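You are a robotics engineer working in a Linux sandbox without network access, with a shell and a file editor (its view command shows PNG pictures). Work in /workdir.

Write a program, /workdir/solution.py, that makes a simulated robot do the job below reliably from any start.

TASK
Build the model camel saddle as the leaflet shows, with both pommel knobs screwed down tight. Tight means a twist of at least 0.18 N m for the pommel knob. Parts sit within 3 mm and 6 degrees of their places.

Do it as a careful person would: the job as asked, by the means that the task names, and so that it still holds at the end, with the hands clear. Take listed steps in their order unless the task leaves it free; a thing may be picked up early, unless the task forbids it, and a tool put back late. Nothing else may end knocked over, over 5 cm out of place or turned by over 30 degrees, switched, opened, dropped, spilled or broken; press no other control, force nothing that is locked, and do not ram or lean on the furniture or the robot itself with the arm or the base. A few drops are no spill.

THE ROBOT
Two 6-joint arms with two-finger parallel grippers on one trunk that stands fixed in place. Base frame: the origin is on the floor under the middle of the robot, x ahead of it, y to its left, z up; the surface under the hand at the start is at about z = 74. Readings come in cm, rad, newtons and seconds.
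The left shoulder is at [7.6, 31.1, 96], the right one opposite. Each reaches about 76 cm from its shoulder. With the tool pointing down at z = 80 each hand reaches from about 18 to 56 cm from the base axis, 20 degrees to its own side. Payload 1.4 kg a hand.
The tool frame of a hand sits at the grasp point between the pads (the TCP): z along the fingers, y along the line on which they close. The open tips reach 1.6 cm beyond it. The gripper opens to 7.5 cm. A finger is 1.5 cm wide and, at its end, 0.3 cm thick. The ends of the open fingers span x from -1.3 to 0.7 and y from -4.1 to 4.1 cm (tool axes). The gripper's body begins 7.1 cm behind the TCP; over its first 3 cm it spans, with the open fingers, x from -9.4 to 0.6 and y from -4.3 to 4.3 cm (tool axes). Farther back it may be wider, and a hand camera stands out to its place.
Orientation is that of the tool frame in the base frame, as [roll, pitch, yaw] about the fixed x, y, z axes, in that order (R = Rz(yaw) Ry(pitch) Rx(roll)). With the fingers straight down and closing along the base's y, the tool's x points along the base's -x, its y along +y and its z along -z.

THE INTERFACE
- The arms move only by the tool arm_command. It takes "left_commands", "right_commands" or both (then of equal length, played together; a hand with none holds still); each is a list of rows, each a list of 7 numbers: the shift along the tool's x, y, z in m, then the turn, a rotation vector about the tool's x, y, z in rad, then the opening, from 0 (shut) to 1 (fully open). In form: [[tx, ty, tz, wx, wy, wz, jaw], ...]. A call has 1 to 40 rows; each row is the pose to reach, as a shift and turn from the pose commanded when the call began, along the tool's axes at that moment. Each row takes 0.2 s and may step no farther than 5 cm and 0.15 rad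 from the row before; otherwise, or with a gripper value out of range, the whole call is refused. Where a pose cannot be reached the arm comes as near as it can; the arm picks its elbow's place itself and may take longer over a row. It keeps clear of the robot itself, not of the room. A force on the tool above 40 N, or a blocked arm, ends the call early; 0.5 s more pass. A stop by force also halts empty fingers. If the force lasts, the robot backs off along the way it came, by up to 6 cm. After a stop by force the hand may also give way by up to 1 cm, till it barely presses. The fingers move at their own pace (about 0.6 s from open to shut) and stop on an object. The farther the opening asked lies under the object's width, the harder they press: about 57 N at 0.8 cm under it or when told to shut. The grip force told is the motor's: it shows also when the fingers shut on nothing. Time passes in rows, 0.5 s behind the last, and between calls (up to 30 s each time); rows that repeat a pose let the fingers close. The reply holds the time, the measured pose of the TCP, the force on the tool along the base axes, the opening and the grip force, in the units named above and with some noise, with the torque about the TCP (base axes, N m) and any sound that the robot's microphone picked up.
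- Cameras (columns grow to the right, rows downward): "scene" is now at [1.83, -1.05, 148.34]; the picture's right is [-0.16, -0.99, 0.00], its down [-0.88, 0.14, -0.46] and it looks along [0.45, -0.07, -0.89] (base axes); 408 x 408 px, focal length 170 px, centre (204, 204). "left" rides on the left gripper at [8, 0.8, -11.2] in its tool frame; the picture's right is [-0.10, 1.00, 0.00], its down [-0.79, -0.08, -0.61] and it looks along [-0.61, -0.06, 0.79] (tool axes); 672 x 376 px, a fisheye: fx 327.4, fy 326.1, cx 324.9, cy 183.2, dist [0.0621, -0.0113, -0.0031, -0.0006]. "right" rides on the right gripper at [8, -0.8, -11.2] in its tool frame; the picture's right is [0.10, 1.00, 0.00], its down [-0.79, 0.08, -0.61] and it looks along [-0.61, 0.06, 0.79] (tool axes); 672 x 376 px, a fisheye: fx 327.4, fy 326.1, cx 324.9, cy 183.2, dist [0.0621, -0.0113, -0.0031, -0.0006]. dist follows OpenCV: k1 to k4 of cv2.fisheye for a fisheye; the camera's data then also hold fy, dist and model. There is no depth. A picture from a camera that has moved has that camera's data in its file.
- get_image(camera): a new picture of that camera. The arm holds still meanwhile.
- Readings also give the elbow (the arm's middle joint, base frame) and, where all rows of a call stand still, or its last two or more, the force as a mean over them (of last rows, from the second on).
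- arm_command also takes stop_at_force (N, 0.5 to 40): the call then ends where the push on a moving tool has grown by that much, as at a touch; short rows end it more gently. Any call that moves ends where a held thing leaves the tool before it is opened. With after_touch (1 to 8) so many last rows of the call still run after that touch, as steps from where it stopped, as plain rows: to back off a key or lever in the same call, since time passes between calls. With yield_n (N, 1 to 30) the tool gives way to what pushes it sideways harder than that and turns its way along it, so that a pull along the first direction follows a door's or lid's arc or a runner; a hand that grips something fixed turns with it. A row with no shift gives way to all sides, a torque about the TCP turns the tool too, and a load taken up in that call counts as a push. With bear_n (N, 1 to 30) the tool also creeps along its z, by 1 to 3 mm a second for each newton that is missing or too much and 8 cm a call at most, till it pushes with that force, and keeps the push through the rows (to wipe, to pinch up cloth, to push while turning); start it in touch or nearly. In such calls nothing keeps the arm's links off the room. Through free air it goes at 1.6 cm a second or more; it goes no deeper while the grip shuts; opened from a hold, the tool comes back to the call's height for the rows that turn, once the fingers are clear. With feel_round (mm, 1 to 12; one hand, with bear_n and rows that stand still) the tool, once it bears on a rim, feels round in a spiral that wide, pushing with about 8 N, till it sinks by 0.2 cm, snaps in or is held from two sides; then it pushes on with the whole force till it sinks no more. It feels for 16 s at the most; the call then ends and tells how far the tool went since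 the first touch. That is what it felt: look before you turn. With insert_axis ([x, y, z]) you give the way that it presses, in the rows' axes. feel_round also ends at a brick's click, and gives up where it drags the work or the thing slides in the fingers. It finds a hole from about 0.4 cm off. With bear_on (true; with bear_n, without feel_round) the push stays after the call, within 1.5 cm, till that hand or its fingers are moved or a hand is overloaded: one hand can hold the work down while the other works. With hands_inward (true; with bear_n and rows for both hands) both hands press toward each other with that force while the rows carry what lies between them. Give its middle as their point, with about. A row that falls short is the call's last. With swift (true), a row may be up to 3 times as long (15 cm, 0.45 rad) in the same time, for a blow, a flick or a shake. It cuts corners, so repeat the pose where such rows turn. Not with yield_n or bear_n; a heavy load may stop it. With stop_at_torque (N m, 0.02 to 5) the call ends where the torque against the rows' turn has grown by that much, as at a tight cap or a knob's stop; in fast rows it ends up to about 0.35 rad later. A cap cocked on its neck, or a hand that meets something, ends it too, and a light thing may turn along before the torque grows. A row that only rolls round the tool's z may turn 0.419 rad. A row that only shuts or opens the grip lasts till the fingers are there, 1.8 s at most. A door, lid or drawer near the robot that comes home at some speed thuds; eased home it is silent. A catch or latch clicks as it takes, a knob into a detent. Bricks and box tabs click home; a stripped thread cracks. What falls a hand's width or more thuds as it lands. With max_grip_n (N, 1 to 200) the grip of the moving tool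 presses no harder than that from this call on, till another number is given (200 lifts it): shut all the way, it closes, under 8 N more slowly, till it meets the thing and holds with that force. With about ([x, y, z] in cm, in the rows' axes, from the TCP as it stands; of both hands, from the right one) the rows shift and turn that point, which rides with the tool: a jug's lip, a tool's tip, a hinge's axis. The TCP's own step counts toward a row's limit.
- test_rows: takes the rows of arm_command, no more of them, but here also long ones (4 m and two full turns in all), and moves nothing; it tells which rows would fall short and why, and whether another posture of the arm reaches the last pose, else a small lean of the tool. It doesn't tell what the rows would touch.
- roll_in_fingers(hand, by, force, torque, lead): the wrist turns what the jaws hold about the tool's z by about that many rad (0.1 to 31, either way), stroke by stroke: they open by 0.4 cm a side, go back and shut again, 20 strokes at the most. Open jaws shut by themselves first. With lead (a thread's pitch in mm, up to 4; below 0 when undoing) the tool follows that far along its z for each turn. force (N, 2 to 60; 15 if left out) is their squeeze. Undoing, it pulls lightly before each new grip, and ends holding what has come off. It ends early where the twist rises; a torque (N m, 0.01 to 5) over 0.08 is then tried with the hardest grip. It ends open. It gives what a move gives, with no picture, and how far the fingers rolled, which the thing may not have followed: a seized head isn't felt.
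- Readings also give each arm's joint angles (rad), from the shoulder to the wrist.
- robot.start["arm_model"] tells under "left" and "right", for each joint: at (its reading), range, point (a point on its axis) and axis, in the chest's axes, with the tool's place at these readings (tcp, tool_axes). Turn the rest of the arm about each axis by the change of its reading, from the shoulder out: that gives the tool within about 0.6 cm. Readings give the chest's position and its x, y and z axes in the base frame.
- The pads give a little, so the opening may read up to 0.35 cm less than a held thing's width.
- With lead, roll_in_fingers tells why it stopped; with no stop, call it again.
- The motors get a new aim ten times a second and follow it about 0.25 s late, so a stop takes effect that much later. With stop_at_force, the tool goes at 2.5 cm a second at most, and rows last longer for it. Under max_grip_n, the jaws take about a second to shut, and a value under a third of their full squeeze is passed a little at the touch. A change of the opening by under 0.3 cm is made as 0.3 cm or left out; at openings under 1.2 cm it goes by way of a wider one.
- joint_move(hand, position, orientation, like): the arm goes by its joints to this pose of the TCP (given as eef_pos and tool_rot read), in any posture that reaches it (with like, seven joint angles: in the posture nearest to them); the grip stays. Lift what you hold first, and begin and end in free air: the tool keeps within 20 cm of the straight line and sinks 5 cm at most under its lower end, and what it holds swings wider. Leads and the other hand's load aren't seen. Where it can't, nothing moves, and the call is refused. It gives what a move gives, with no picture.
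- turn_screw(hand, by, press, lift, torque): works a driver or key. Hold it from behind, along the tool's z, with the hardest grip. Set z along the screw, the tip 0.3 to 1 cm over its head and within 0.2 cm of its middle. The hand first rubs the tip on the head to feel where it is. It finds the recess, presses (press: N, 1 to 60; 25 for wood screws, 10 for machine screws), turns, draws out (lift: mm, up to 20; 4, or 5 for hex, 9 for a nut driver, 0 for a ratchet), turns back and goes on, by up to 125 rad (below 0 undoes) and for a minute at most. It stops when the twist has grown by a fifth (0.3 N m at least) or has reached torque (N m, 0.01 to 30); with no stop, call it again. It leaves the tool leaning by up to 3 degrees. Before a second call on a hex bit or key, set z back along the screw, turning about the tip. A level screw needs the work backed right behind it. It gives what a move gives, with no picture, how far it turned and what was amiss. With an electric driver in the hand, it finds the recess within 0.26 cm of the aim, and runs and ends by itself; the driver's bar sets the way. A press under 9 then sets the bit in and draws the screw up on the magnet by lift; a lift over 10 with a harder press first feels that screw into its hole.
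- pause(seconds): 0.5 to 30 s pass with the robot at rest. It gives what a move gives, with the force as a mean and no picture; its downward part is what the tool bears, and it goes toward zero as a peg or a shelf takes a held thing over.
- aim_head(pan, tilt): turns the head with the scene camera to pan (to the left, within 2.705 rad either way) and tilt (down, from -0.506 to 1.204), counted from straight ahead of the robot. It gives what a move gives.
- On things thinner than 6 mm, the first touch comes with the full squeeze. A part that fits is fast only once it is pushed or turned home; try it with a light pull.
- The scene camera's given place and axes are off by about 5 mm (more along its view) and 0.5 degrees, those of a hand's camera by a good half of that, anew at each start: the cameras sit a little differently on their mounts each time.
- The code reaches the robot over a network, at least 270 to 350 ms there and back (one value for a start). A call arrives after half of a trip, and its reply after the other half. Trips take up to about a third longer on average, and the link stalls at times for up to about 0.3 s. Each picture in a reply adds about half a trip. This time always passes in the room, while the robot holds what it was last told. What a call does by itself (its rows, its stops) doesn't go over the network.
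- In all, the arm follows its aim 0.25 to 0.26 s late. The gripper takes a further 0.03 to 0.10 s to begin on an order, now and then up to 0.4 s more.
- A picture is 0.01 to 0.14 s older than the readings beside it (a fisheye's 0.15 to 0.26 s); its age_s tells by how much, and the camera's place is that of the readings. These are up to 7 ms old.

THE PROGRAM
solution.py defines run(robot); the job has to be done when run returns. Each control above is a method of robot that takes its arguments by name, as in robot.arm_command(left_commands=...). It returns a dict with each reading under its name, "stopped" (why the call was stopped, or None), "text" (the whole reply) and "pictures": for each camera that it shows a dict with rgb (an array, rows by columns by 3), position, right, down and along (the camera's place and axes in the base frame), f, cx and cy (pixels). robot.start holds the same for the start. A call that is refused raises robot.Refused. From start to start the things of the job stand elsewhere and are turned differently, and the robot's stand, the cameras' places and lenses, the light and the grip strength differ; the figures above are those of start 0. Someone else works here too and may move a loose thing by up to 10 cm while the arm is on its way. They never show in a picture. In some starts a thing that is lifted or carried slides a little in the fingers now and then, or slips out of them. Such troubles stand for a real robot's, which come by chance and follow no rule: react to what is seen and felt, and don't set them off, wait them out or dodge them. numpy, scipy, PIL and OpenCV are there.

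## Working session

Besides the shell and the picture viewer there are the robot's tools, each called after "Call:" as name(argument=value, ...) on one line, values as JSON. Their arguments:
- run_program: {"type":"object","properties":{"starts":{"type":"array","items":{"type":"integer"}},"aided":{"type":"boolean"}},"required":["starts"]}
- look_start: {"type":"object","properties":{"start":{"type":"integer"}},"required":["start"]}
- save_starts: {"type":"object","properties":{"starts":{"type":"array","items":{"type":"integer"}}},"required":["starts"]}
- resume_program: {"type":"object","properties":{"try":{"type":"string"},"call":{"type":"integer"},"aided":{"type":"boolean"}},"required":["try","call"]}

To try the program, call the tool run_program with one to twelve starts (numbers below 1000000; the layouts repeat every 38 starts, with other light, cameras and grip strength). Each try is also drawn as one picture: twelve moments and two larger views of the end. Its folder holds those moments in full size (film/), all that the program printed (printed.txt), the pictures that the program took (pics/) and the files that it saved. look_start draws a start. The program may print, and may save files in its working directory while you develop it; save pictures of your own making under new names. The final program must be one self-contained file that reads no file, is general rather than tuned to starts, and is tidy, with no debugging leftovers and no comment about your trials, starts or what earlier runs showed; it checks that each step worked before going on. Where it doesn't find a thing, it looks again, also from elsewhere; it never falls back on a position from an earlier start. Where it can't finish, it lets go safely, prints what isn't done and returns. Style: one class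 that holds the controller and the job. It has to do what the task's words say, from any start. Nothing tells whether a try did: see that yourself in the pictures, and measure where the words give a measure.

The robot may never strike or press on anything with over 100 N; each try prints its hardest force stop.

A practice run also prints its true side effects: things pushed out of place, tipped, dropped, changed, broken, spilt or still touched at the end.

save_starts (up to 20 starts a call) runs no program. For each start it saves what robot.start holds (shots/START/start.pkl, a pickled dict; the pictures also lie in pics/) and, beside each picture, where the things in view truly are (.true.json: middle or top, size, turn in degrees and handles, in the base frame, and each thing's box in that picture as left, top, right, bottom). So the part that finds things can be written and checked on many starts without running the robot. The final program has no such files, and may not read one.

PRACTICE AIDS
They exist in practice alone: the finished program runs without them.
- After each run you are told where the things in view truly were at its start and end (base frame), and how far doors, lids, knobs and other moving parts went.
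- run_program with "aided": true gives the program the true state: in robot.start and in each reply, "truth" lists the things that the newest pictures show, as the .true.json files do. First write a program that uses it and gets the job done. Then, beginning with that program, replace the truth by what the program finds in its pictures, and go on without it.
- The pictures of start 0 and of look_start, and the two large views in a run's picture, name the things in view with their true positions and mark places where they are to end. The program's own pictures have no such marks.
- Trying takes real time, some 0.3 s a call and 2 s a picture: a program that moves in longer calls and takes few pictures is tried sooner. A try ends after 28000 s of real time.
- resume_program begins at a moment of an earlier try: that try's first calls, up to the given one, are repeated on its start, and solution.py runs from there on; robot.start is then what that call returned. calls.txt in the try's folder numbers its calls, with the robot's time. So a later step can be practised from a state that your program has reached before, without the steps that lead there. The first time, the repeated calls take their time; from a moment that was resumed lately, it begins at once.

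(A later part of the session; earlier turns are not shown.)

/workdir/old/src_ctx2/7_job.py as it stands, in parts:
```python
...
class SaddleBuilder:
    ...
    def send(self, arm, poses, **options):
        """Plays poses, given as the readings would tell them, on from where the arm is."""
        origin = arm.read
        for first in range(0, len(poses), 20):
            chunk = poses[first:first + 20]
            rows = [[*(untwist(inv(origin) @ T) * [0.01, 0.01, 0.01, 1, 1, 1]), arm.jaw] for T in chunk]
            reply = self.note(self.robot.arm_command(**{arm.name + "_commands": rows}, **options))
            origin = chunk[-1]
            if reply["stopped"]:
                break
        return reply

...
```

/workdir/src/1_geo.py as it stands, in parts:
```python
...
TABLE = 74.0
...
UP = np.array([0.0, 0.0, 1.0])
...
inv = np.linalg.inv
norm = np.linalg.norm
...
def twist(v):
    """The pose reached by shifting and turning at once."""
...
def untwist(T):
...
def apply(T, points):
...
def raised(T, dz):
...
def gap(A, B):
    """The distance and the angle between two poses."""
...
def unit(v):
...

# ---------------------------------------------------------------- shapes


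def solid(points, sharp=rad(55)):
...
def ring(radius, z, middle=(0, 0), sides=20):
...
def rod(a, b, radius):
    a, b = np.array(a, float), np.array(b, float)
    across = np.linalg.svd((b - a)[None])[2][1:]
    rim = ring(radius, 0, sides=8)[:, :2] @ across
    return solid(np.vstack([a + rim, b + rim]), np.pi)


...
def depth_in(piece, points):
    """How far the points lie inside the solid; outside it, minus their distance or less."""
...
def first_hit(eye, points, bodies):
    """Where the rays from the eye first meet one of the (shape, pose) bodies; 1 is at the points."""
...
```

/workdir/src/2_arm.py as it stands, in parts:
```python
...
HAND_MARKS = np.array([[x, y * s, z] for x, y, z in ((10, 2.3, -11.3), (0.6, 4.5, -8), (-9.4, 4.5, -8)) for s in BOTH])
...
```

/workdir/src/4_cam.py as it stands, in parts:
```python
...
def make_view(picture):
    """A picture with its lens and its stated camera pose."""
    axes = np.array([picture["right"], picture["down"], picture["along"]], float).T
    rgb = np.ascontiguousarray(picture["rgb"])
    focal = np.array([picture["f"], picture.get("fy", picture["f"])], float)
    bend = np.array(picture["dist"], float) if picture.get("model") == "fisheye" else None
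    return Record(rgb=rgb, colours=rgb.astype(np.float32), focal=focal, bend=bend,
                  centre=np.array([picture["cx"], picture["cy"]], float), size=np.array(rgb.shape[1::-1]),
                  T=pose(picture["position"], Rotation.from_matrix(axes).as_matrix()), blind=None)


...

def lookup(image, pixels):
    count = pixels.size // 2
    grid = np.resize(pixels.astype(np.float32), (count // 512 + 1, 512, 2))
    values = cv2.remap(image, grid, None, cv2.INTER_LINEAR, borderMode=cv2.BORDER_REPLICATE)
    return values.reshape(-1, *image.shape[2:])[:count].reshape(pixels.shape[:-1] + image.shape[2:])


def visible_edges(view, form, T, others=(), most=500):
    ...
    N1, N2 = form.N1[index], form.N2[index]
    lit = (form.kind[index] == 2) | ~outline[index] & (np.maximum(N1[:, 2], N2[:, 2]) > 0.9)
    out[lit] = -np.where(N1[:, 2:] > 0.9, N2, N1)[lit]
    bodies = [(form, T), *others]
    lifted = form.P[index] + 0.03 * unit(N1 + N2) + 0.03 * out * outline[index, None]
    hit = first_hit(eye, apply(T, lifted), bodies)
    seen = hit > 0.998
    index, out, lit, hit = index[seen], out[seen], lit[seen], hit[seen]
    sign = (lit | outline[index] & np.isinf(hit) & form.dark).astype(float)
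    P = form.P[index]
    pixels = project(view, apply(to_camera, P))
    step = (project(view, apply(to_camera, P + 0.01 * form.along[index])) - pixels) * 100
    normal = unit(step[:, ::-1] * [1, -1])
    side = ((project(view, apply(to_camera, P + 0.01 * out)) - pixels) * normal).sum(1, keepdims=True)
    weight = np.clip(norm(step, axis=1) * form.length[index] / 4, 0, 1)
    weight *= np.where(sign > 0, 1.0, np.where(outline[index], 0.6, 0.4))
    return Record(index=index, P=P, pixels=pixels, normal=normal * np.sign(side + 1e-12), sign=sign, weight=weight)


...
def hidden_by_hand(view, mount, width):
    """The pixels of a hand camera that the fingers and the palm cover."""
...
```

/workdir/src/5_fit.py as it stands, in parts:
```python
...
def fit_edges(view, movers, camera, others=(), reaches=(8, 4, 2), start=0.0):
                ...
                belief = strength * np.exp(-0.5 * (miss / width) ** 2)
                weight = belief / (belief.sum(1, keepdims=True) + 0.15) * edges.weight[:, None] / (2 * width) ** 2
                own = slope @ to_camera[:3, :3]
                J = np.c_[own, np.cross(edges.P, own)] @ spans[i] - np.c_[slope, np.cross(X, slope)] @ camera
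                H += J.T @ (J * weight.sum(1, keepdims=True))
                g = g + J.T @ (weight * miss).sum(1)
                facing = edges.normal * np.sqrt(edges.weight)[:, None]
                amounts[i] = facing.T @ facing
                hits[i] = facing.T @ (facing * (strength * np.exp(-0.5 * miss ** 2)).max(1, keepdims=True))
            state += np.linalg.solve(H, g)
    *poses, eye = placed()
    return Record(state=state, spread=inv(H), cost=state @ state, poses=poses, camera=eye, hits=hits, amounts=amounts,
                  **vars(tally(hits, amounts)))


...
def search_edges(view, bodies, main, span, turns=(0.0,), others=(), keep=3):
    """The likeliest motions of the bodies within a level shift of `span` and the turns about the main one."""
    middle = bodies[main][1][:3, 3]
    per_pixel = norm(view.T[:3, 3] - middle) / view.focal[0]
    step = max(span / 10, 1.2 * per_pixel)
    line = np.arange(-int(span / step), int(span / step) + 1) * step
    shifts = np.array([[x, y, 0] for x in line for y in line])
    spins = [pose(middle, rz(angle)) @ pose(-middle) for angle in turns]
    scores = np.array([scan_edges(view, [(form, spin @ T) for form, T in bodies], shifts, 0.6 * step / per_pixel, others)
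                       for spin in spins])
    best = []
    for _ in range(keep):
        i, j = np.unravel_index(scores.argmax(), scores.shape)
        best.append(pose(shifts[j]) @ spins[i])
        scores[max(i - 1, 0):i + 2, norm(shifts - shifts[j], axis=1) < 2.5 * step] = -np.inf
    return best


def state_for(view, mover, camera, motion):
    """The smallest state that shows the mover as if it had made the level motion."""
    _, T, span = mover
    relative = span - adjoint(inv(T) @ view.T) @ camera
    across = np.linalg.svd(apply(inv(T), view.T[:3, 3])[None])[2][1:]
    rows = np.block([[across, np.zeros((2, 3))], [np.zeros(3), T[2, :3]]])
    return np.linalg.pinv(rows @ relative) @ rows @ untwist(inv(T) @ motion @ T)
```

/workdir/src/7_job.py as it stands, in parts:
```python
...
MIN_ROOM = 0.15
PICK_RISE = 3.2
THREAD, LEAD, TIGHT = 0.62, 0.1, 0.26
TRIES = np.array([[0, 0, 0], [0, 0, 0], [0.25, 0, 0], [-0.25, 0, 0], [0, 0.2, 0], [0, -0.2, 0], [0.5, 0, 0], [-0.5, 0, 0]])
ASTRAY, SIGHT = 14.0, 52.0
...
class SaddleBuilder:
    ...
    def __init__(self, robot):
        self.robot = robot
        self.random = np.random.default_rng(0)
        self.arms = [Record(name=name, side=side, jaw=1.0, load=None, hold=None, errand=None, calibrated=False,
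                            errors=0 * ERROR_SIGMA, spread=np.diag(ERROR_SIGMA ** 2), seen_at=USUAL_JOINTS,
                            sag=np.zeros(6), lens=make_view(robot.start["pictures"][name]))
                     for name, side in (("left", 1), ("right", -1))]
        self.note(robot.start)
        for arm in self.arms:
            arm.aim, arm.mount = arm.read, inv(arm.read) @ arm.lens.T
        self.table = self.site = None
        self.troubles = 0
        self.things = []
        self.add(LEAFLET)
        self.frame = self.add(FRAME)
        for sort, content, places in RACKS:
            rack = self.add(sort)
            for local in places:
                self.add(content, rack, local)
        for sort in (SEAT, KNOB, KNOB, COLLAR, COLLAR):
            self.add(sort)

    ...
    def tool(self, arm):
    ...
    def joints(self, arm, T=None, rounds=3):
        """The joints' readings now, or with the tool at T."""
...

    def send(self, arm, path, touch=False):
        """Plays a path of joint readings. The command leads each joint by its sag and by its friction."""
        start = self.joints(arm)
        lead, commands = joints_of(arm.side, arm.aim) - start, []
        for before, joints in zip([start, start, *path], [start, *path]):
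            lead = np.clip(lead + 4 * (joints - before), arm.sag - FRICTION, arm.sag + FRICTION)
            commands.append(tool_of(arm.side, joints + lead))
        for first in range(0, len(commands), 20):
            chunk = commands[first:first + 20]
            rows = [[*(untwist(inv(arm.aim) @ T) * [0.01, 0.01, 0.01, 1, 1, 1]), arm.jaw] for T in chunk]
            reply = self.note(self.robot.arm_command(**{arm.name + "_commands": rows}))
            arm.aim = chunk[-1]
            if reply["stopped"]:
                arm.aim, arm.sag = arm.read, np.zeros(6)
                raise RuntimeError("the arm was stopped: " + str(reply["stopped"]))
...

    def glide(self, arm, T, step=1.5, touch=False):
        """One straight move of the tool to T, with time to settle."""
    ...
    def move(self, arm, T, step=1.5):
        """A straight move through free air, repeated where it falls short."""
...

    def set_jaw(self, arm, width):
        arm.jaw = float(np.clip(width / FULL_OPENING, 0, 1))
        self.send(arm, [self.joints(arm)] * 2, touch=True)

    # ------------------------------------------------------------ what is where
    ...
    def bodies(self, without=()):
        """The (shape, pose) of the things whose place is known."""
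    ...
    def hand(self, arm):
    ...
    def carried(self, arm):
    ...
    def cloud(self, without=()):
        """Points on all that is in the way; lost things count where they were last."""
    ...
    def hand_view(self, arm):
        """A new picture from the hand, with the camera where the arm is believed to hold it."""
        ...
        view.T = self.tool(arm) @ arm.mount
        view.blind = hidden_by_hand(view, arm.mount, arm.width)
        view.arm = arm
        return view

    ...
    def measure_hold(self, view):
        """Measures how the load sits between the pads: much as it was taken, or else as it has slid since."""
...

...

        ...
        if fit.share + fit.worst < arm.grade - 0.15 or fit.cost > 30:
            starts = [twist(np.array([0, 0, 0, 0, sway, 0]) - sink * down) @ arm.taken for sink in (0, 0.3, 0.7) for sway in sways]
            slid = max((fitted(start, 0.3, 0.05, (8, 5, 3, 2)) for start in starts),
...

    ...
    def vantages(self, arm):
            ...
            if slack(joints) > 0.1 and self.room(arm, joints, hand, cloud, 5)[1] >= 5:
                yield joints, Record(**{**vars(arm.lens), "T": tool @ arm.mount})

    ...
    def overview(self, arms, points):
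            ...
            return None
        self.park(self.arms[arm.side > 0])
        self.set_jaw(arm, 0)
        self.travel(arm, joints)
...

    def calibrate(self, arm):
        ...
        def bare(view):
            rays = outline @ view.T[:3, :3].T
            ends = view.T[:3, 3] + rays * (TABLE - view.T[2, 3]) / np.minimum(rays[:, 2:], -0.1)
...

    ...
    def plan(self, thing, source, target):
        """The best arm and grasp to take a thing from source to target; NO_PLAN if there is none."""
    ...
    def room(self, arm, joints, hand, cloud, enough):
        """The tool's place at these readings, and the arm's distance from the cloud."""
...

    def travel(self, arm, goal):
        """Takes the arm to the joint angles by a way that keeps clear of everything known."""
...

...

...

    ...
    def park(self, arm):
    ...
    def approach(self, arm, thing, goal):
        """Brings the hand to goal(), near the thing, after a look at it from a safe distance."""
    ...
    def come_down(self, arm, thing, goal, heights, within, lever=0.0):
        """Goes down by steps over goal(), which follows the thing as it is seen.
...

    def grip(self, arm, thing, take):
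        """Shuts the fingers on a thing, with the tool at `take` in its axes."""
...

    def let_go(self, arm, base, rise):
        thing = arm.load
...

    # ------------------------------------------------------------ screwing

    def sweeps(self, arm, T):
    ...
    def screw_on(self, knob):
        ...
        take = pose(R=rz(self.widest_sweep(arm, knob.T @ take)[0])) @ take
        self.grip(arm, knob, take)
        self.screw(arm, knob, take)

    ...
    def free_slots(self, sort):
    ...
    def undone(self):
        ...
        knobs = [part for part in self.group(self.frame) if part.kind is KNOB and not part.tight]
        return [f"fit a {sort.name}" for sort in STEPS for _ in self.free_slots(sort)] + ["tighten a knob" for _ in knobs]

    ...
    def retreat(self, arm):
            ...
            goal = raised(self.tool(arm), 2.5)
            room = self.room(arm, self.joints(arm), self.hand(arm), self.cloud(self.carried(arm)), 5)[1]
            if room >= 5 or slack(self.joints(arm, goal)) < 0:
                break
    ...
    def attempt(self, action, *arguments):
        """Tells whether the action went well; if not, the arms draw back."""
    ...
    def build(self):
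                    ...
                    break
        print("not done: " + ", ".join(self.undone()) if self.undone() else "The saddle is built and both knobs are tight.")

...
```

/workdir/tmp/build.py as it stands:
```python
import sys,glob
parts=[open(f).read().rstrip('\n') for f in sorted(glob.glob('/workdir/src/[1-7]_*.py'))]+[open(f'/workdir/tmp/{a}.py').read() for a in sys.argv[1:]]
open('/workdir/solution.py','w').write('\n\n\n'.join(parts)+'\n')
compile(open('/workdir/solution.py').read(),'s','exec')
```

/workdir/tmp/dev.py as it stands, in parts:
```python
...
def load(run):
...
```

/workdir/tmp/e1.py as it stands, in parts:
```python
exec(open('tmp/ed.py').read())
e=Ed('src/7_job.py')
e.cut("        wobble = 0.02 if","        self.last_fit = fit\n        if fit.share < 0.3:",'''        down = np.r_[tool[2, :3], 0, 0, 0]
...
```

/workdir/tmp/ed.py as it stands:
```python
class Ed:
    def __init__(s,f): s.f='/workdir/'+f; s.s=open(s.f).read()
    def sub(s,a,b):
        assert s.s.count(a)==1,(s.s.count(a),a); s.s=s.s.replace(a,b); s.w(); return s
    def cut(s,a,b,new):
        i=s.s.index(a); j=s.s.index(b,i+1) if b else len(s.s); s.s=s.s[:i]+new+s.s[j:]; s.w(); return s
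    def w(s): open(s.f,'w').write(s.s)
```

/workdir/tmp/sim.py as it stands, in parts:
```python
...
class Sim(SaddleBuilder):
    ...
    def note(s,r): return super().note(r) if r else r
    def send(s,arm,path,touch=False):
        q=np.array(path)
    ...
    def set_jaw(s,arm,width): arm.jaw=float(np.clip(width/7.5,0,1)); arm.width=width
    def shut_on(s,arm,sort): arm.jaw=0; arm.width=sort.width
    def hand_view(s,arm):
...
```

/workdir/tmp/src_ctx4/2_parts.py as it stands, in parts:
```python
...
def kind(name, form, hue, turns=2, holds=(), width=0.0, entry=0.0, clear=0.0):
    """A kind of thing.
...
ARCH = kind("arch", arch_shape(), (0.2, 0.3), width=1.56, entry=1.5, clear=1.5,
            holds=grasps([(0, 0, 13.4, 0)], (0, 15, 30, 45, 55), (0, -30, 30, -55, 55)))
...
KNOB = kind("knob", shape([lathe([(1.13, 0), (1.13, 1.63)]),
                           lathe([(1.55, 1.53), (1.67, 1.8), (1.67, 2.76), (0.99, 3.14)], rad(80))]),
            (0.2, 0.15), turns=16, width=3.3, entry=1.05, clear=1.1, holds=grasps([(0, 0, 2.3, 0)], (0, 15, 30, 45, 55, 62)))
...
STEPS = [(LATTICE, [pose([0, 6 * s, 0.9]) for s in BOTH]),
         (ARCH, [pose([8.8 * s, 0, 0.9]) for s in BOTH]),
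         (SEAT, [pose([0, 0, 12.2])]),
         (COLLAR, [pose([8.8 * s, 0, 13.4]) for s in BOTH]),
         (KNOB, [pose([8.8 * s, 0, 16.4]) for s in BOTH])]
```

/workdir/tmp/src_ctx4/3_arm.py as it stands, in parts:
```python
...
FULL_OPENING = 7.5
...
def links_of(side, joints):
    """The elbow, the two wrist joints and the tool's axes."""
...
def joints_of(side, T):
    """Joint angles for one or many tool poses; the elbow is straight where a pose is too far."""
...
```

```bash
cd /workdir && python3 - <<'E'
exec(open('tmp/ed.py').read())
c=Ed('src/4_cam.py')
c.sub(""".as_matrix()), blind=None)""",""".as_matrix()), blind=None, table=None)""")
c.sub('''def lookup(image, pixels):''','''def over_table(view, points, margin=0.0):
    """Which of the points have the table behind them."""
    eye = view.T[:3, 3]
    ends = eye + (points - eye) * (TABLE - eye[2]) / np.minimum(points[:, 2:] - eye[2], -0.1)
    return depth_in(view.table, ends) > margin if view.table else True


def lookup(image, pixels):''')
c.sub("""    sign = (lit | outline[index] & np.isinf(hit) & form.dark).astype(float)
    P = form.P[index]
""","""    P = form.P[index]
    sign = (lit | outline[index] & np.isinf(hit) & form.dark & over_table(view, apply(T, P))).astype(float)
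""")
f=Ed('src/5_fit.py')
f.sub("""                hits[i] = facing.T @ (facing * (strength * np.exp(-0.5 * miss ** 2)).max(1, keepdims=True))
""","""                miss /= np.maximum(0.06 * view.focal[0] / norm(X, axis=1, keepdims=True), 1)
                hits[i] = facing.T @ (facing * (strength * np.exp(-0.5 * miss ** 2)).max(1, keepdims=True))
""")
f.sub("within a level shift of","within a shift of").sub("""    shifts = np.array([[x, y, 0] for x in line for y in line])
""","""    shifts = np.array(list(product(line, line))) @ axes_across(UP + unit(view.T[:3, 3] - middle))
""").sub("""np.linalg.svd(apply(inv(T), view.T[:3, 3])[None])[2][1:]""","axes_across(apply(inv(T), view.T[:3, 3]))").sub("made the level motion","made the motion")
g=Ed('src/1_geo.py')
g.sub("""    across = np.linalg.svd((b - a)[None])[2][1:]
    rim = ring(radius, 0, sides=8)[:, :2] @ across
""","""    rim = ring(radius, 0, sides=8)[:, :2] @ axes_across(b - a)
""").sub("""

# ---------------------------------------------------------------- shapes""","""

def axes_across(v):
    return np.linalg.svd(v[None])[2][1:]


# ---------------------------------------------------------------- shapes""")
j=Ed('src/7_job.py')
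j.sub("""        view.blind = hidden_by_hand(view, arm.mount, arm.width)
        view.arm = arm
""","""        view.blind = hidden_by_hand(view, arm.mount, arm.width)
        view.arm, view.table = arm, self.table
""")
j.sub('''"T": tool @ arm.mount})''','''"T": tool @ arm.mount, "table": self.table})''')
j.cut("""            rays = outline @ view.T[:3, :3].T""","""        self.park(self.arms[arm.side > 0])
        self.travel(arm, max(self.vant""","""            points = apply(view.T, outline)
            return np.mean(over_table(view, points, 3) & np.isinf(first_hit(view.T[:3, 3], points, self.bodies())))

""")
j.sub("def send(self, arm, path, touch=False):","def send(self, arm, path, touch=False, **options):").sub("""arm.name + "_commands": rows}))""","""arm.name + "_commands": rows}, **options))""")
j.sub("""    def set_jaw(self, arm, width):
        arm.jaw = float(np.clip(width / FULL_OPENING, 0, 1))
        self.send(arm, [self.joints(arm)] * 2, touch=True)
""","""    def set_jaw(self, arm, width, squeeze=FIRM):
        arm.jaw = float(np.clip(width / FULL_OPENING, 0, 1))
        self.send(arm, [self.joints(arm)] * (2 if squeeze == FIRM else 8), touch=True, max_grip_n=squeeze)
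""").sub("PICK_RISE = 3.2\n","PICK_RISE = 3.2\nGENTLE, FIRM = 8, 200\n")
j.cut("""    def grip(self, arm, thing, take):""","""    def let_go(self""",'''    def reach_round(self, arm, thing, take):
        """Brings the open fingers round a thing, with the tool at `take` in its axes."""
        self.set_jaw(arm, thing.kind.opening)
        self.approach(arm, thing, lambda: raised(thing.T @ take, PICK_RISE))
        self.come_down(arm, thing, lambda: thing.T @ take, (PICK_RISE - 0.7, 1.2, 0.4, 0), 0.15)

    def shut_on(self, arm, sort, lean=0.0):
        """Fingers that lean to the thing press gently, so that they do not tip what it stands in."""
        self.set_jaw(arm, 0, GENTLE if lean else FIRM)
        if not -0.4 < arm.width - sort.width < 0.4 + 2 * lean:
            raise RuntimeError(f"the fingers missed the {sort.name}")

    def pick(self, plan, slot=None, errand=None):
        """Lifts a thing, which is then to be fitted in the slot, or to be stood at the pose `errand`."""
        arm, thing, lean = plan.arm, plan.thing, round(gap(plan.take, plan.hold)[1], 2)
        self.reach_round(arm, thing, plan.take)
        self.shut_on(arm, thing.kind, lean)
        slip = untwist(inv(plan.take) @ inv(thing.T) @ self.tool(arm)) * [1, 0, 1, 0, 1, thing.kind is ARCH]
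        if thing.base:
            thing.home = (thing.base, inv(thing.base.T) @ thing.T)
        arm.load, arm.slot, arm.errand, thing.base = thing, slot, errand, None
        arm.hold = arm.taken = inv(plan.hold @ twist(slip))
        arm.grade, arm.troubles_before = 2.0 if lean else 1.3, self.troubles
        self.move(arm, raised(self.tool(arm), PICK_RISE), 0.7)
        if lean:
            self.shut_on(arm, thing.kind)
        self.measure_hold(self.hand_view(arm))

''')
j.sub("""        self.grip(arm, knob, take)
""","""        self.reach_round(arm, knob, take)
        self.shut_on(arm, KNOB)
""")
j.sub("for sink in (0, 0.3, 0.7) for sway in sways]","for sink in (0, 0.35, 0.8, 1.3, 1.8) for sway in sways]")
j.sub("""    # ------------------------------------------------------------ screwing
""",'''    def lay_down(self, arm):
        """The last resort for a load: lowers it onto whatever is under it and lets go."""
        for _ in range(8):
            self.glide(arm, raised(self.tool(arm), min(0.3 - self.room_now(arm), 0)), 0.7, touch=True)
        self.let_go(arm, None, PICK_RISE)

    # ------------------------------------------------------------ screwing
''')
j.sub("""    def travel(self, arm, goal):""","""    def room_now(self, arm):
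        return self.room(arm, self.joints(arm), self.hand(arm), self.cloud(self.carried(arm)), 5)[1]

    def travel(self, arm, goal):""")
j.sub("""            room = self.room(arm, self.joints(arm), self.hand(arm), self.cloud(self.carried(arm)), 5)[1]
            if room >= 5 or""","""            if self.room_now(arm) >= 5 or""")
j.cut("""        for arm in self.arms:
            for _ in range(3):
                if (not arm.load or""","""        print("not done""","""        for arm in self.arms:
            for action in (self.put_away, self.put_away, self.put_away, self.lay_down):
                if arm.load:
                    self.attempt(action, arm)
            for _ in range(3):
                self.attempt(self.park, arm)
""")
j.sub('''[f"fit a {sort.name}" for sort in STEPS for _ in self.free_slots(sort)] + ["tighten a knob" for _ in knobs]''','''[f"fit the {sort.name}" for sort in STEPS for _ in self.free_slots(sort)] + ["tighten the knob"] * len(knobs)''')
s=Ed('tmp/sim.py')
s.sub("def send(s,arm,path,touch=False):","def send(s,arm,path,touch=False,**o):").sub("def shut_on(s,arm,sort):","def shut_on(s,arm,sort,lean=0):")
E
python3 tmp/build.py devjob v2 && timeout 300 python3 tmp/sim.py "[14,22]" 1
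```

```text
14 ok 23s Ll20 Lr30 Al0 Al0 Sl0~14c6.7 Cl0 Cl0 >Kr0(24,-8,158) Kl0s4.0 >Kr45(24,-8,68) Kl0s4.1
22 ok 17s >Fl0(29,3,90) Lr10 Lr50 Al0 Al0 Sr0 Cl0 Cl15 Kr0s4.2 >Kr30(44,4,113) Kl0s4.1
```

Call:
run_program(starts=[14,32], aided=true)

```text
start 14: the program ran to its end; ended at 148 s after 72 calls; force stops 0; side effects: none; picture: runs/027_start14/film.png
truly, at the start (base frame, cm): saddle frame middle [41.3, 14.8, 75.2], turned -106.0 degrees; saddle arch middle [35.5, 41.8, 83.3], turned -81.0 degrees; side lattice middle [33.7, -12.0, 78.7], turned -103.0 degrees; pommel collar middle [48.5, 38.2, 75.5], turned 128.0 degrees; saddle arch middle [36.5, 35.5, 83.3], turned -81.0 degrees; side lattice middle [39.5, -13.3, 78.7], turned -103.0 degrees; pommel collar middle [24.9, 21.4, 75.5], turned -16.0 degrees; saddle seat middle [21.1, 2.5, 75.3], turned -86.0 degrees; pommel knob middle [39.1, -29.7, 75.5], turned 85.0 degrees; pommel knob middle [65.9, -15.1, 75.5], turned -20.0 degrees; arch rack middle [36.0, 38.7, 75.3], turned -81.0 degrees; leaflet middle [67.7, 22.6, 87.3], turned -92.0 degrees; lattice rack middle [36.6, -12.7, 75.3], turned -103.0 degrees
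truly, at the end (base frame, cm): saddle frame middle [41.3, 14.8, 75.2], turned -106.0 degrees; saddle arch middle [35.5, 41.8, 83.3], turned -81.0 degrees; side lattice middle [33.7, -12.0, 78.7], turned -103.0 degrees; pommel collar middle [48.5, 38.2, 75.5], turned 128.0 degrees; saddle arch middle [36.5, 35.5, 83.3], turned -81.0 degrees; pommel collar middle [24.9, 21.4, 75.5], turned -16.0 degrees; saddle seat middle [21.1, 2.5, 75.3], turned -86.0 degrees; pommel knob middle [65.9, -15.1, 75.5], turned -20.0 degrees; lattice rack middle [36.6, -12.7, 75.3], turned -103.0 degrees; arch rack middle [36.0, 38.7, 75.3], turned -81.0 degrees
trouble: row 1 steps farther than a row can; nothing moved
trouble: row 1 steps farther than a row can; nothing moved
trouble: row 1 steps farther than a row can; nothing moved
trouble: row 1 steps farther than a row can; nothing moved
trouble: row 1 steps farther than a row can; nothing moved
trouble: row 1 steps farther than a row can; nothing moved
trouble: row 1 steps farther than a row can; nothing moved
trouble: row 1 steps farther than a row can; nothing moved
trouble: row 1 steps farther than a row can; nothing moved
trouble: row 1 steps farther than a row can; nothing moved
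trouble: row 1 steps farther than a row can; nothing moved
trouble: row 1 steps farther than a row can; nothing moved
trouble: row 1 steps farther than a row can; nothing moved
trouble: row 1 steps farther than a row can; nothing moved
trouble: row 1 steps farther than a row can; nothing moved
trouble: row 1 steps farther than a row can; nothing moved
not done: fit the side lattice, fit the side lattice, fit the arch, fit the arch, fit the seat, fit the collar, fit the collar, fit the knob, fit the knob

start 32: the program ran to its end; ended at 664 s after 351 calls; force stops 0; side effects: none; picture: runs/027_start32/film.png
truly, at the start (base frame, cm): saddle frame middle [48.4, 6.1, 75.2], turned 0.0 degrees; saddle arch middle [53.3, 30.0, 83.3], turned -96.0 degrees; side lattice middle [59.5, -17.0, 78.7], turned -86.0 degrees; pommel collar middle [35.2, 18.2, 75.5], turned -51.0 degrees; saddle arch middle [52.6, 23.6, 83.3], turned -96.0 degrees; side lattice middle [65.5, -16.5, 78.7], turned -86.0 degrees; pommel collar middle [52.5, 48.7, 75.5], turned -62.0 degrees; saddle seat middle [49.4, -21.6, 75.3], turned -88.0 degrees; pommel knob middle [38.2, -5.3, 75.5], turned 91.0 degrees; pommel knob middle [42.5, -11.1, 75.5], turned 21.0 degrees; arch rack middle [53.0, 26.8, 75.3], turned -96.0 degrees
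truly, at the end (base frame, cm): saddle frame middle [33.7, -23.8, 75.2], turned 90.0 degrees; saddle arch middle [53.4, 30.0, 83.4], turned -96.0 degrees; side lattice middle [27.7, -23.8, 78.6], turned 90.0 degrees; pommel collar middle [35.2, 18.2, 75.5], turned -51.0 degrees; saddle arch middle [33.8, -15.0, 83.2], turned -90.0 degrees; side lattice middle [39.7, -23.9, 78.6], turned 90.0 degrees; pommel collar middle [52.5, 48.7, 75.5], turned -62.0 degrees; saddle seat middle [49.4, -21.6, 75.3], turned -88.0 degrees; pommel knob middle [38.2, -5.3, 75.5], turned 91.0 degrees; pommel knob middle [39.5, -43.9, 75.5], turned -24.0 degrees
trouble: the frame is not where it was
trouble: the hand does not get to its place
trouble: the frame is not in view
trouble: the frame is not in view
trouble: the frame is not in view
trouble: the arch rack is not in view
trouble: the arch rack is not in view
trouble: the arch rack is not in view
trouble: the arch rack is not in view
trouble: the arch rack is not in view
trouble: the arch rack is not in view
not done: fit the arch, fit the seat, fit the collar, fit the collar, fit the knob, fit the knob
```

```bash
cd /workdir && cut -c1-230 runs/027_start14/notes.txt | tail -32 | head -22; tail -32 runs/027_start14/calls.txt | cut -c1-200 | head -12
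```

```text
[26]   match r cam [-0.2  0.1 -0.2 -0.1 -0.4 -0.2] frame:0.84/0.81n215d0.0 rchrack:0.85/0.82n196d0.0 icerack:0.65/0.64n432d0.0 seat:0.85/0.84n283d0.1 0.1s
[26] found knob [ 66.5 -14.4] right moved 99 err 1.0
[26] found knob [ 40.  -29.3] right moved 99 err 1.0
[26] found collar [25.  21.3] right moved 99 err 0.1
[31]   match l cam [ 0.6  0.  -0.2  0.1 -0.6 -1. ] frame:0.89/0.87n124d0.0 rchrack:0.68/0.61n108d0.0 0.1s
[31] found collar [48.3 38.7] left moved 99 err 0.5
[31] surveyed
[31] PICK r seat [22.  3.] at [-3.  0.] pitch 21 yaw -3 cost 4.7
[36]   match r cam [ 0.1 -0.5 -0.5  1.2 -0.4  0.2] frame:0.84/0.78n247d0.2 icerack:0.76/0.73n131d0.2 seat:0.82/0.78n312d0.1 collar:0.76/0.63n22d0.0 0.6s
[37]   send right 1 miss [ 0.4  -1.7   2.11 -0.53 -0.9   0.66] F [-1.4, -0.9, 0.2] w 6.89 {'right hand out of reach, approached as far as the arm can': "row 4 (row 4: the arm would meet the robot's body; short by 2.9 cm and 0.017 
[38]   match r cam [-0. -0. -0. -0.  0. -0.] frame:0.84/0.80n242d0.0 icerack:0.66/0.63n66d0.0 seat:0.83/0.80n310d0.0 collar:0.79/0.65n24d0.0 0.1s
[40]   match r cam [ 0.  -0.1  0.  -0.1 -0.   0. ] frame:0.82/0.78n243d0.0 icerack:0.77/0.69n44d0.0 seat:0.83/0.79n298d0.0 collar:0.81/0.68n25d0.0 0.1s
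[41]   send right 1 miss [ 0.81 -0.48  3.18  1.21 -1.36  0.36] F [-0.2, -0.6, 0.9] w 6.89 {'right hand out of reach, approached as far as the arm can': "row 8 (row 8: the arm would meet the robot's body; short by 0.5 cm and 0.0 ra
[42]   match r cam [ 0.   0.  -0.  -0.   0.   0.1] frame:0.83/0.78n243d0.0 icerack:0.78/0.70n45d0.0 seat:0.83/0.78n297d0.0 collar:0.77/0.66n25d0.0 0.1s
[43]   send right 1 miss [ 0.68 -0.94  4.09  1.14 -1.4   0.63] F [-0.4, -0.3, 0.9] w 6.89 {'right hand out of reach, approached as far as the arm can': "row 9 (row 9: the arm would meet the robot's body; short by 0.6 cm and 0.0 ra
[44]   match r cam [-0.   0.   0.   0.1  0.   0. ] frame:0.82/0.78n241d0.0 icerack:0.71/0.63n52d0.0 seat:0.82/0.77n299d0.0 collar:0.75/0.60n24d0.0 0.1s
[45]   send right 1 miss [ 0.77 -1.25  4.5   0.98 -1.6   0.73] F [0.7, 0.1, 0.9] w 6.89 {'right hand out of reach, approached as far as the arm can': "row 11 (row 11: the arm would meet the robot's body; short by 0.6 cm and 0.0 ra
[46]   match r cam [ 0.   0.  -0.  -0.  -0.1 -0. ] frame:0.83/0.79n240d0.0 icerack:0.69/0.63n58d0.0 seat:0.83/0.78n304d0.0 collar:0.77/0.62n24d0.0 0.1s
[48]   match r cam [ 0.  -0.   0.   0.   0.  -0.1] frame:0.83/0.79n244d0.0 icerack:0.72/0.66n57d0.0 seat:0.83/0.78n303d0.0 collar:0.78/0.65n24d0.0 0.1s
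[48] TROUBLE _answer:54 < call:68 < f:1869 < send:927 < send:1886 < glide:943 < come_down:1387 < come_down:1920 < reach_round:1402
[49] PICK r seat [22.  3.] at [-3.  0.] pitch 21 yaw -3 cost 4.8
[49] TROUBLE _answer:54 < call:68 < f:1869 < send:927 < send:1886 < set_jaw:958 < reach_round:1400 < pick:1413 < pick:1926
25 55.2 s arm_command
26 55.5 s get_image
27 61.6 s arm_command
28 62.8 s arm_command
29 64.2 s arm_command
30 68.2 s arm_command
31 68.5 s get_image
32 88.8 s arm_command
33 92.7 s arm_command
34 97.8 s arm_command
35 101.3 s arm_command
36 101.7 s get_image
```

```bash
cd /workdir && grep -v "  match\|  hold " runs/027_start32/notes.txt | cut -c1-200 | head -70
```

```text
[4] found leaflet [83.3 14.4] None moved 99 err []
[4] found frame [48.9  6.5] None moved 99 err 0.7
[4] found arch rack [53.2 27.2] None moved 99 err []
[4] found lattice rack [ 63.4 -16.4] None moved 99 err []
[4] found seat [ 50.2 -21.2] None moved 99 err 0.8
[12] calib l [-0.28  0.11  0.25] err [-0.2  0.1 -0.3 -0.4 -1.9 -1.8]
[22] calib r [ 0.15 -0.18 -0.24] err [-0.5 -0.3  0.1  1.2  0.6 -2. ]
[27] found collar [35.5 18.6] left moved 99 err 0.4
[27] found collar [52.9 49.5] left moved 99 err 0.9
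[31] found knob [38.6 -5. ] left moved 99 err 0.5
[31] found knob [ 43.  -10.8] left moved 99 err 0.5
[31] surveyed
[31] PICK r knob [ 43. -11.] at [0. 0.] pitch 0 yaw 23 cost 0.4
[47]  down 0 more; miss [-0.05 -0.08 -0.11] [-0.02  0.2   0.07] 
[50]  picked w 3.22 error [-0.43 -0.33 -0.06  0.94  0.89 -1.85]
[50] SET DOWN [ 40. -44.  74.] -45
[58] PICK r frame [49.  6.] at [ 0. -6.] pitch 20 yaw 0 cost 2.0
[64] TROUBLE look:1095 < approach:1376 < reach_round:1401 < pick:1413 < pick:1926
[68] found frame [58.3  4. ] right moved 9.9 err 0.5
[68] surveyed
[68] PICK r frame [58.  4.] at [ 0. -6.] pitch 35 yaw 0 cost 2.4
[81]  down 0 more; miss [-0.01 -0.02 -0.18] [-0.03  0.22 -0.23] 
[83] TROUBLE move:954 < pick:1421 < pick:1926
[88] SET DOWN [ 34. -24.  74.] 90
[97] PICK r side lattice [ 66. -16.] at [ 1.5 -0. ] pitch 22 yaw 180 cost 4.5
[111]  down 0 more; miss [ 0.06 -0.05 -0.15] [-0.17 -0.28 -0.02] 
[115]  picked w 1.17 error [ 0.01 -0.02  0.3   1.06 -0.8  -2.16]
[129]  down 0 more; miss [ 0.    0.05 -0.23] [-0.04 -0.13  0.02] true-believed [0.05 0.19 0.2 ] yaw -0.0 tilt 2/0.1
[140]  down 0 more; miss [-0.05 -0.03 -0.16] [ 0.    0.19 -0.16] true-believed [0.07 0.16 0.23] yaw 0.2 tilt 1/0.2
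[147]   seat 0.63 dz 0.01
[147] INSERT tries 2 true-believed [0.05 0.19 0.2 ] yaw -0.0 tilt 2/0.1
[147] PICK r side lattice [ 61. -17.] at [ 1.5 -0. ] pitch 15 yaw 180 cost 3.0
[165]  down 2 more; miss [ 0.09 -0.09  0.07] [0.01 0.01 0.16] 
[169]  picked w 1.22 error [-0.05  0.    0.28  1.1  -0.88 -2.08]
[182]  down 0 more; miss [ 0.07  0.05 -0.09] [-0.16 -0.19 -0.2 ] true-believed [0.24 0.02 0.06] yaw 0.2 tilt 1/0.3
[184]   hold* side lattice 0.59 0.55 n58 c9 [ 0.45 -0.13 -1.04 -0.19 -3.08  0.12] true-believed [0.23 0.12 1.06] yaw -0.2 tilt 0/1.1
[189]   seat 0.57 dz -0.03
[189] PICK l arch [53. 24.] at [0. 0.] pitch 30 yaw -150 cost 1.2
[205]  down 0 more; miss [-0.06 -0.05 -0.13] [ 0.11  0.2  -0.02] 
[209]  picked w 1.48 error [ 0.1   0.23 -0.4  -1.71 -0.05 -0.97]
[225]  down 2 more; miss [-0.02 -0.04  0.1 ] [0.2  0.26 0.18] true-believed [-0.08 -0.05 -0.17] yaw -0.2 tilt 1/0.3
[232]   seat 0.64 dz 0.03
[232] PICK l arch [54. 30.] at [0. 0.] pitch 63 yaw -150 cost 2.7
[250]  down 2 more; miss [0.02 0.11 0.03] [0.02 0.12 0.44] 
[253]  picked w 1.48 error [ 0.2   0.14 -0.63 -1.17  0.45 -0.32]
[260] TROUBLE come_down:1390 < come_down:1920 < insert:1472 < insert:1963 < deliver:1519
[270] TROUBLE come_down:1390 < come_down:1920 < insert:1472 < insert:1963 < deliver:1519
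[280] TROUBLE come_down:1390 < come_down:1920 < insert:1472 < insert:1963 < deliver:1519
[291] TROUBLE come_down:1390 < come_down:1920 < insert:1472 < insert:1963 < put_away:1538 < deliver:1514
[300] TROUBLE come_down:1390 < come_down:1920 < insert:1472 < insert:1963 < put_away:1538 < deliver:1514
[309] TROUBLE come_down:1390 < come_down:1920 < insert:1472 < insert:1963 < put_away:1538 < deliver:1514
[318] TROUBLE come_down:1390 < come_down:1920 < insert:1472 < insert:1963 < put_away:1538
[327] TROUBLE come_down:1390 < come_down:1920 < insert:1472 < insert:1963 < put_away:1538
[336] TROUBLE come_down:1390 < come_down:1920 < insert:1472 < insert:1963 < put_away:1538
[351]  truth frame [33.7, -23.8] 90.0  lattice[-0.   6.   0.9] y0 t0 arch[ 8.8 -0.1  0.9] y0 t0 lattice[-0.1 -6.   0.9] y0 t0
```

```bash
cd /workdir && grep "send right" runs/027_start14/notes.txt | cut -c1-700; python3 - <<'E'
exec(open('/workdir/tmp/dev.py').read())
L=pickle.load(open('runs/027_start14/log.pkl','rb'))
for e in L:
    if e['what']=='send' and 33<e['n']<48:
        for k in ('goal','aim','read'):
            T=e[k];q=joints_of(-1,T);ln=links_of(-1,q)[0]
            print(e['n'],k,T[:3,3],'z',T[:3,2],'x',T[:3,0],'q',q,'wrist',ln[1],ln[2],'minx',apply(T,HAND_MARKS)[:,0].min().round(1))
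print(apply(T,HAND_MARKS))
E
cat tmp/probe.py; cat runs/026_start0/printed.txt | cut -c1-250 | head -40
```

```text
[37]   send right 1 miss [ 0.4  -1.7   2.11 -0.53 -0.9   0.66] F [-1.4, -0.9, 0.2] w 6.89 {'right hand out of reach, approached as far as the arm can': "row 4 (row 4: the arm would meet the robot's body; short by 2.9 cm and 0.017 rad)"}
[41]   send right 1 miss [ 0.81 -0.48  3.18  1.21 -1.36  0.36] F [-0.2, -0.6, 0.9] w 6.89 {'right hand out of reach, approached as far as the arm can': "row 8 (row 8: the arm would meet the robot's body; short by 0.5 cm and 0.0 rad)"}
[43]   send right 1 miss [ 0.68 -0.94  4.09  1.14 -1.4   0.63] F [-0.4, -0.3, 0.9] w 6.89 {'right hand out of reach, approached as far as the arm can': "row 9 (row 9: the arm would meet the robot's body; short by 0.6 cm and 0.0 rad)"}
[45]   send right 1 miss [ 0.77 -1.25  4.5   0.98 -1.6   0.73] F [0.7, 0.1, 0.9] w 6.89 {'right hand out of reach, approached as far as the arm can': "row 11 (row 11: the arm would meet the robot's body; short by 0.6 cm and 0.0 rad)"}
35 goal [20.86 -3.54 85.78] z [-0.14  0.35 -0.93] x [ 0.   -0.93 -0.36] q [0.96 0.16 2.15 0.61 0.32 0.6 ] wrist [ 22.24  -6.64 109.95] [ 23.17  -5.3  102.73] minx 17.5
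35 aim [20.88 -3.5  85.63] z [-0.14  0.35 -0.93] x [ 0.   -0.94 -0.35] q [0.96 0.17 2.14 0.61 0.32 0.6 ] wrist [ 22.36  -6.51 109.8 ] [ 23.27  -5.2  102.58] minx 17.6
35 read [20.89 -3.68 85.92] z [-0.14  0.36 -0.92] x [-0.   -0.93 -0.36] q [0.96 0.16 2.15 0.61 0.33 0.6 ] wrist [ 22.32  -6.83 110.08] [ 23.26  -5.49 102.86] minx 17.6
37 goal [20.67  0.31 80.24] z [-0.15  0.37 -0.92] x [ 0.01 -0.93 -0.38] q [1.03 0.38 2.13 0.37 0.33 0.54] wrist [ 22.13  -3.41 104.3 ] [23.1  -1.8  97.14] minx 17.3
37 aim [20.64  0.68 80.03] z [-0.15  0.37 -0.92] x [ 0.01 -0.93 -0.38] q [1.03 0.39 2.12 0.37 0.33 0.54] wrist [ 22.15  -3.06 104.08] [23.12 -1.44 96.92] minx 17.3
37 read [21.07 -1.39 82.35] z [-0.14  0.36 -0.92] x [ 0.02 -0.93 -0.37] q [1.   0.29 2.15 0.46 0.32 0.58] wrist [ 22.3   -4.81 106.48] [23.27 -3.32 99.3 ] minx 17.5
39 goal [20.64  0.35 79.58] z [-0.15  0.37 -0.92] x [ 0.01 -0.93 -0.38] q [1.03 0.4  2.14 0.35 0.32 0.54] wrist [ 22.1   -3.36 103.63] [23.08 -1.75 96.47] minx 17.3
39 aim [20.68  1.9  79.25] z [-0.15  0.4  -0.91] x [ 0.01 -0.92 -0.4 ] q [1.04 0.43 2.11 0.31 0.33 0.52] wrist [ 22.06  -2.49 103.18] [23.12 -0.68 96.09] minx 17.4
39 read [21.24 -0.1  81.78] z [-0.13  0.38 -0.91] x [ 0.02 -0.92 -0.39] q [1.01 0.33 2.13 0.41 0.32 0.57] wrist [ 22.31  -4.11 105.82] [23.37 -2.44 98.69] minx 17.6
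41 goal [20.66  0.39 78.35] z [-0.15  0.37 -0.92] x [ 0.01 -0.93 -0.38] q [1.03 0.43 2.15 0.3  0.32 0.54] wrist [ 22.13  -3.3  102.41] [23.1  -1.69 95.25] minx 17.3
41 aim [20.52  1.66 77.85] z [-0.15  0.39 -0.91] x [ 0.   -0.92 -0.4 ] q [1.04 0.47 2.13 0.27 0.34 0.52] wrist [ 22.01  -2.56 101.8 ] [23.04 -0.8  94.69] minx 17.3
41 read [21.47 -0.09 81.53] z [-0.13  0.39 -0.91] x [ 0.02 -0.92 -0.39] q [1.   0.33 2.14 0.4  0.32 0.57] wrist [ 22.44  -4.22 105.55] [23.53 -2.52 98.43] minx 17.8
43 goal [20.65  0.4  77.53] z [-0.15  0.37 -0.92] x [ 0.01 -0.93 -0.38] q [1.03 0.46 2.16 0.27 0.32 0.54] wrist [ 22.1   -3.31 101.59] [23.08 -1.7  94.43] minx 17.3
43 aim [20.28  1.22 76.79] z [-0.16  0.38 -0.91] x [ 0.   -0.92 -0.39] q [1.04 0.49 2.15 0.24 0.33 0.52] wrist [ 21.87  -2.76 100.77] [22.86 -1.06 93.64] minx 17.1
43 read [21.33 -0.54 81.62] z [-0.13  0.39 -0.91] x [ 0.03 -0.92 -0.39] q [1.   0.32 2.15 0.4  0.32 0.58] wrist [ 22.28  -4.63 105.65] [23.37 -2.95 98.53] minx 17.7
45 goal [20.63  0.4  77.14] z [-0.15  0.37 -0.92] x [ 0.   -0.93 -0.38] q [1.03 0.47 2.16 0.25 0.32 0.53] wrist [ 22.07  -3.34 101.19] [23.05 -1.72 94.04] minx 17.3
45 aim [20.34  1.29 76.43] z [-0.15  0.38 -0.91] x [ 0.   -0.92 -0.39] q [1.04 0.5  2.15 0.22 0.33 0.51] wrist [ 21.86  -2.76 100.42] [22.86 -1.04 93.29] minx 17.1
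45 read [21.4  -0.85 81.64] z [-0.13  0.39 -0.91] x [ 0.03 -0.92 -0.39] q [1.   0.31 2.16 0.4  0.32 0.58] wrist [ 22.29  -4.89 105.69] [23.37 -3.22 98.56] minx 17.7
47 goal [20.63  0.37 77.1 ] z [-0.15  0.37 -0.92] x [ 0.01 -0.93 -0.38] q [1.03 0.47 2.16 0.25 0.32 0.54] wrist [ 22.09  -3.34 101.16] [23.06 -1.72 94.  ] minx 17.3
47 aim [20.34  1.39 76.46] z [-0.16  0.39 -0.91] x [ 0.   -0.92 -0.39] q [1.04 0.5  2.15 0.22 0.33 0.52] wrist [ 21.9   -2.72 100.42] [22.9  -0.99 93.3 ] minx 17.1
47 read [21.29 -0.9  81.87] z [-0.13  0.39 -0.91] x [ 0.03 -0.92 -0.39] q [1.   0.3  2.16 0.41 0.32 0.58] wrist [ 22.17  -4.94 105.92] [23.25 -3.27 98.79] minx 17.6
[[ 25.3  -14.28  88.04]
 [ 20.74 -14.63  88.52]
 [ 26.78  -4.19  88.48]
 [ 17.85  -4.88  89.42]
 [ 26.48   5.    92.4 ]
 [ 17.55   4.31  93.34]]
import pickle
def run(robot):
    st = robot.start; out = []; rng = np.random.default_rng(1)
    T0 = pose(st['left_eef_pos'], Rotation.from_euler('xyz', st['left_tool_rot']).as_matrix())
    while len(out) < 220:
        y, z, yaw, pitch, jaw = rng.uniform([-15, 75.5, -110, -35, .3], [52, 92, 110, 45, 1])
        if rng.random() < .5: z = rng.uniform(75.5, 79)
        if rng.random() < .4: pitch = 0
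        R = rz(rad(yaw)) @ ry(-rad(pitch)) @ DOWN
        poses = np.array([pose([x, y, z], R) for x in np.arange(35, 15, -.5)])
        if slack(joints_of(1, poses)).min() < .05: continue
        try: r = robot.test_rows(left_commands=[[*(untwist(inv(T0) @ T) * [.01, .01, .01, 1, 1, 1]), jaw] for T in poses])
        except robot.Refused as x: r = dict(text=str(x))
        out.append(((y, z, yaw, pitch, jaw), poses, r))
    pickle.dump(out, open('probe.pkl', 'wb'))
```

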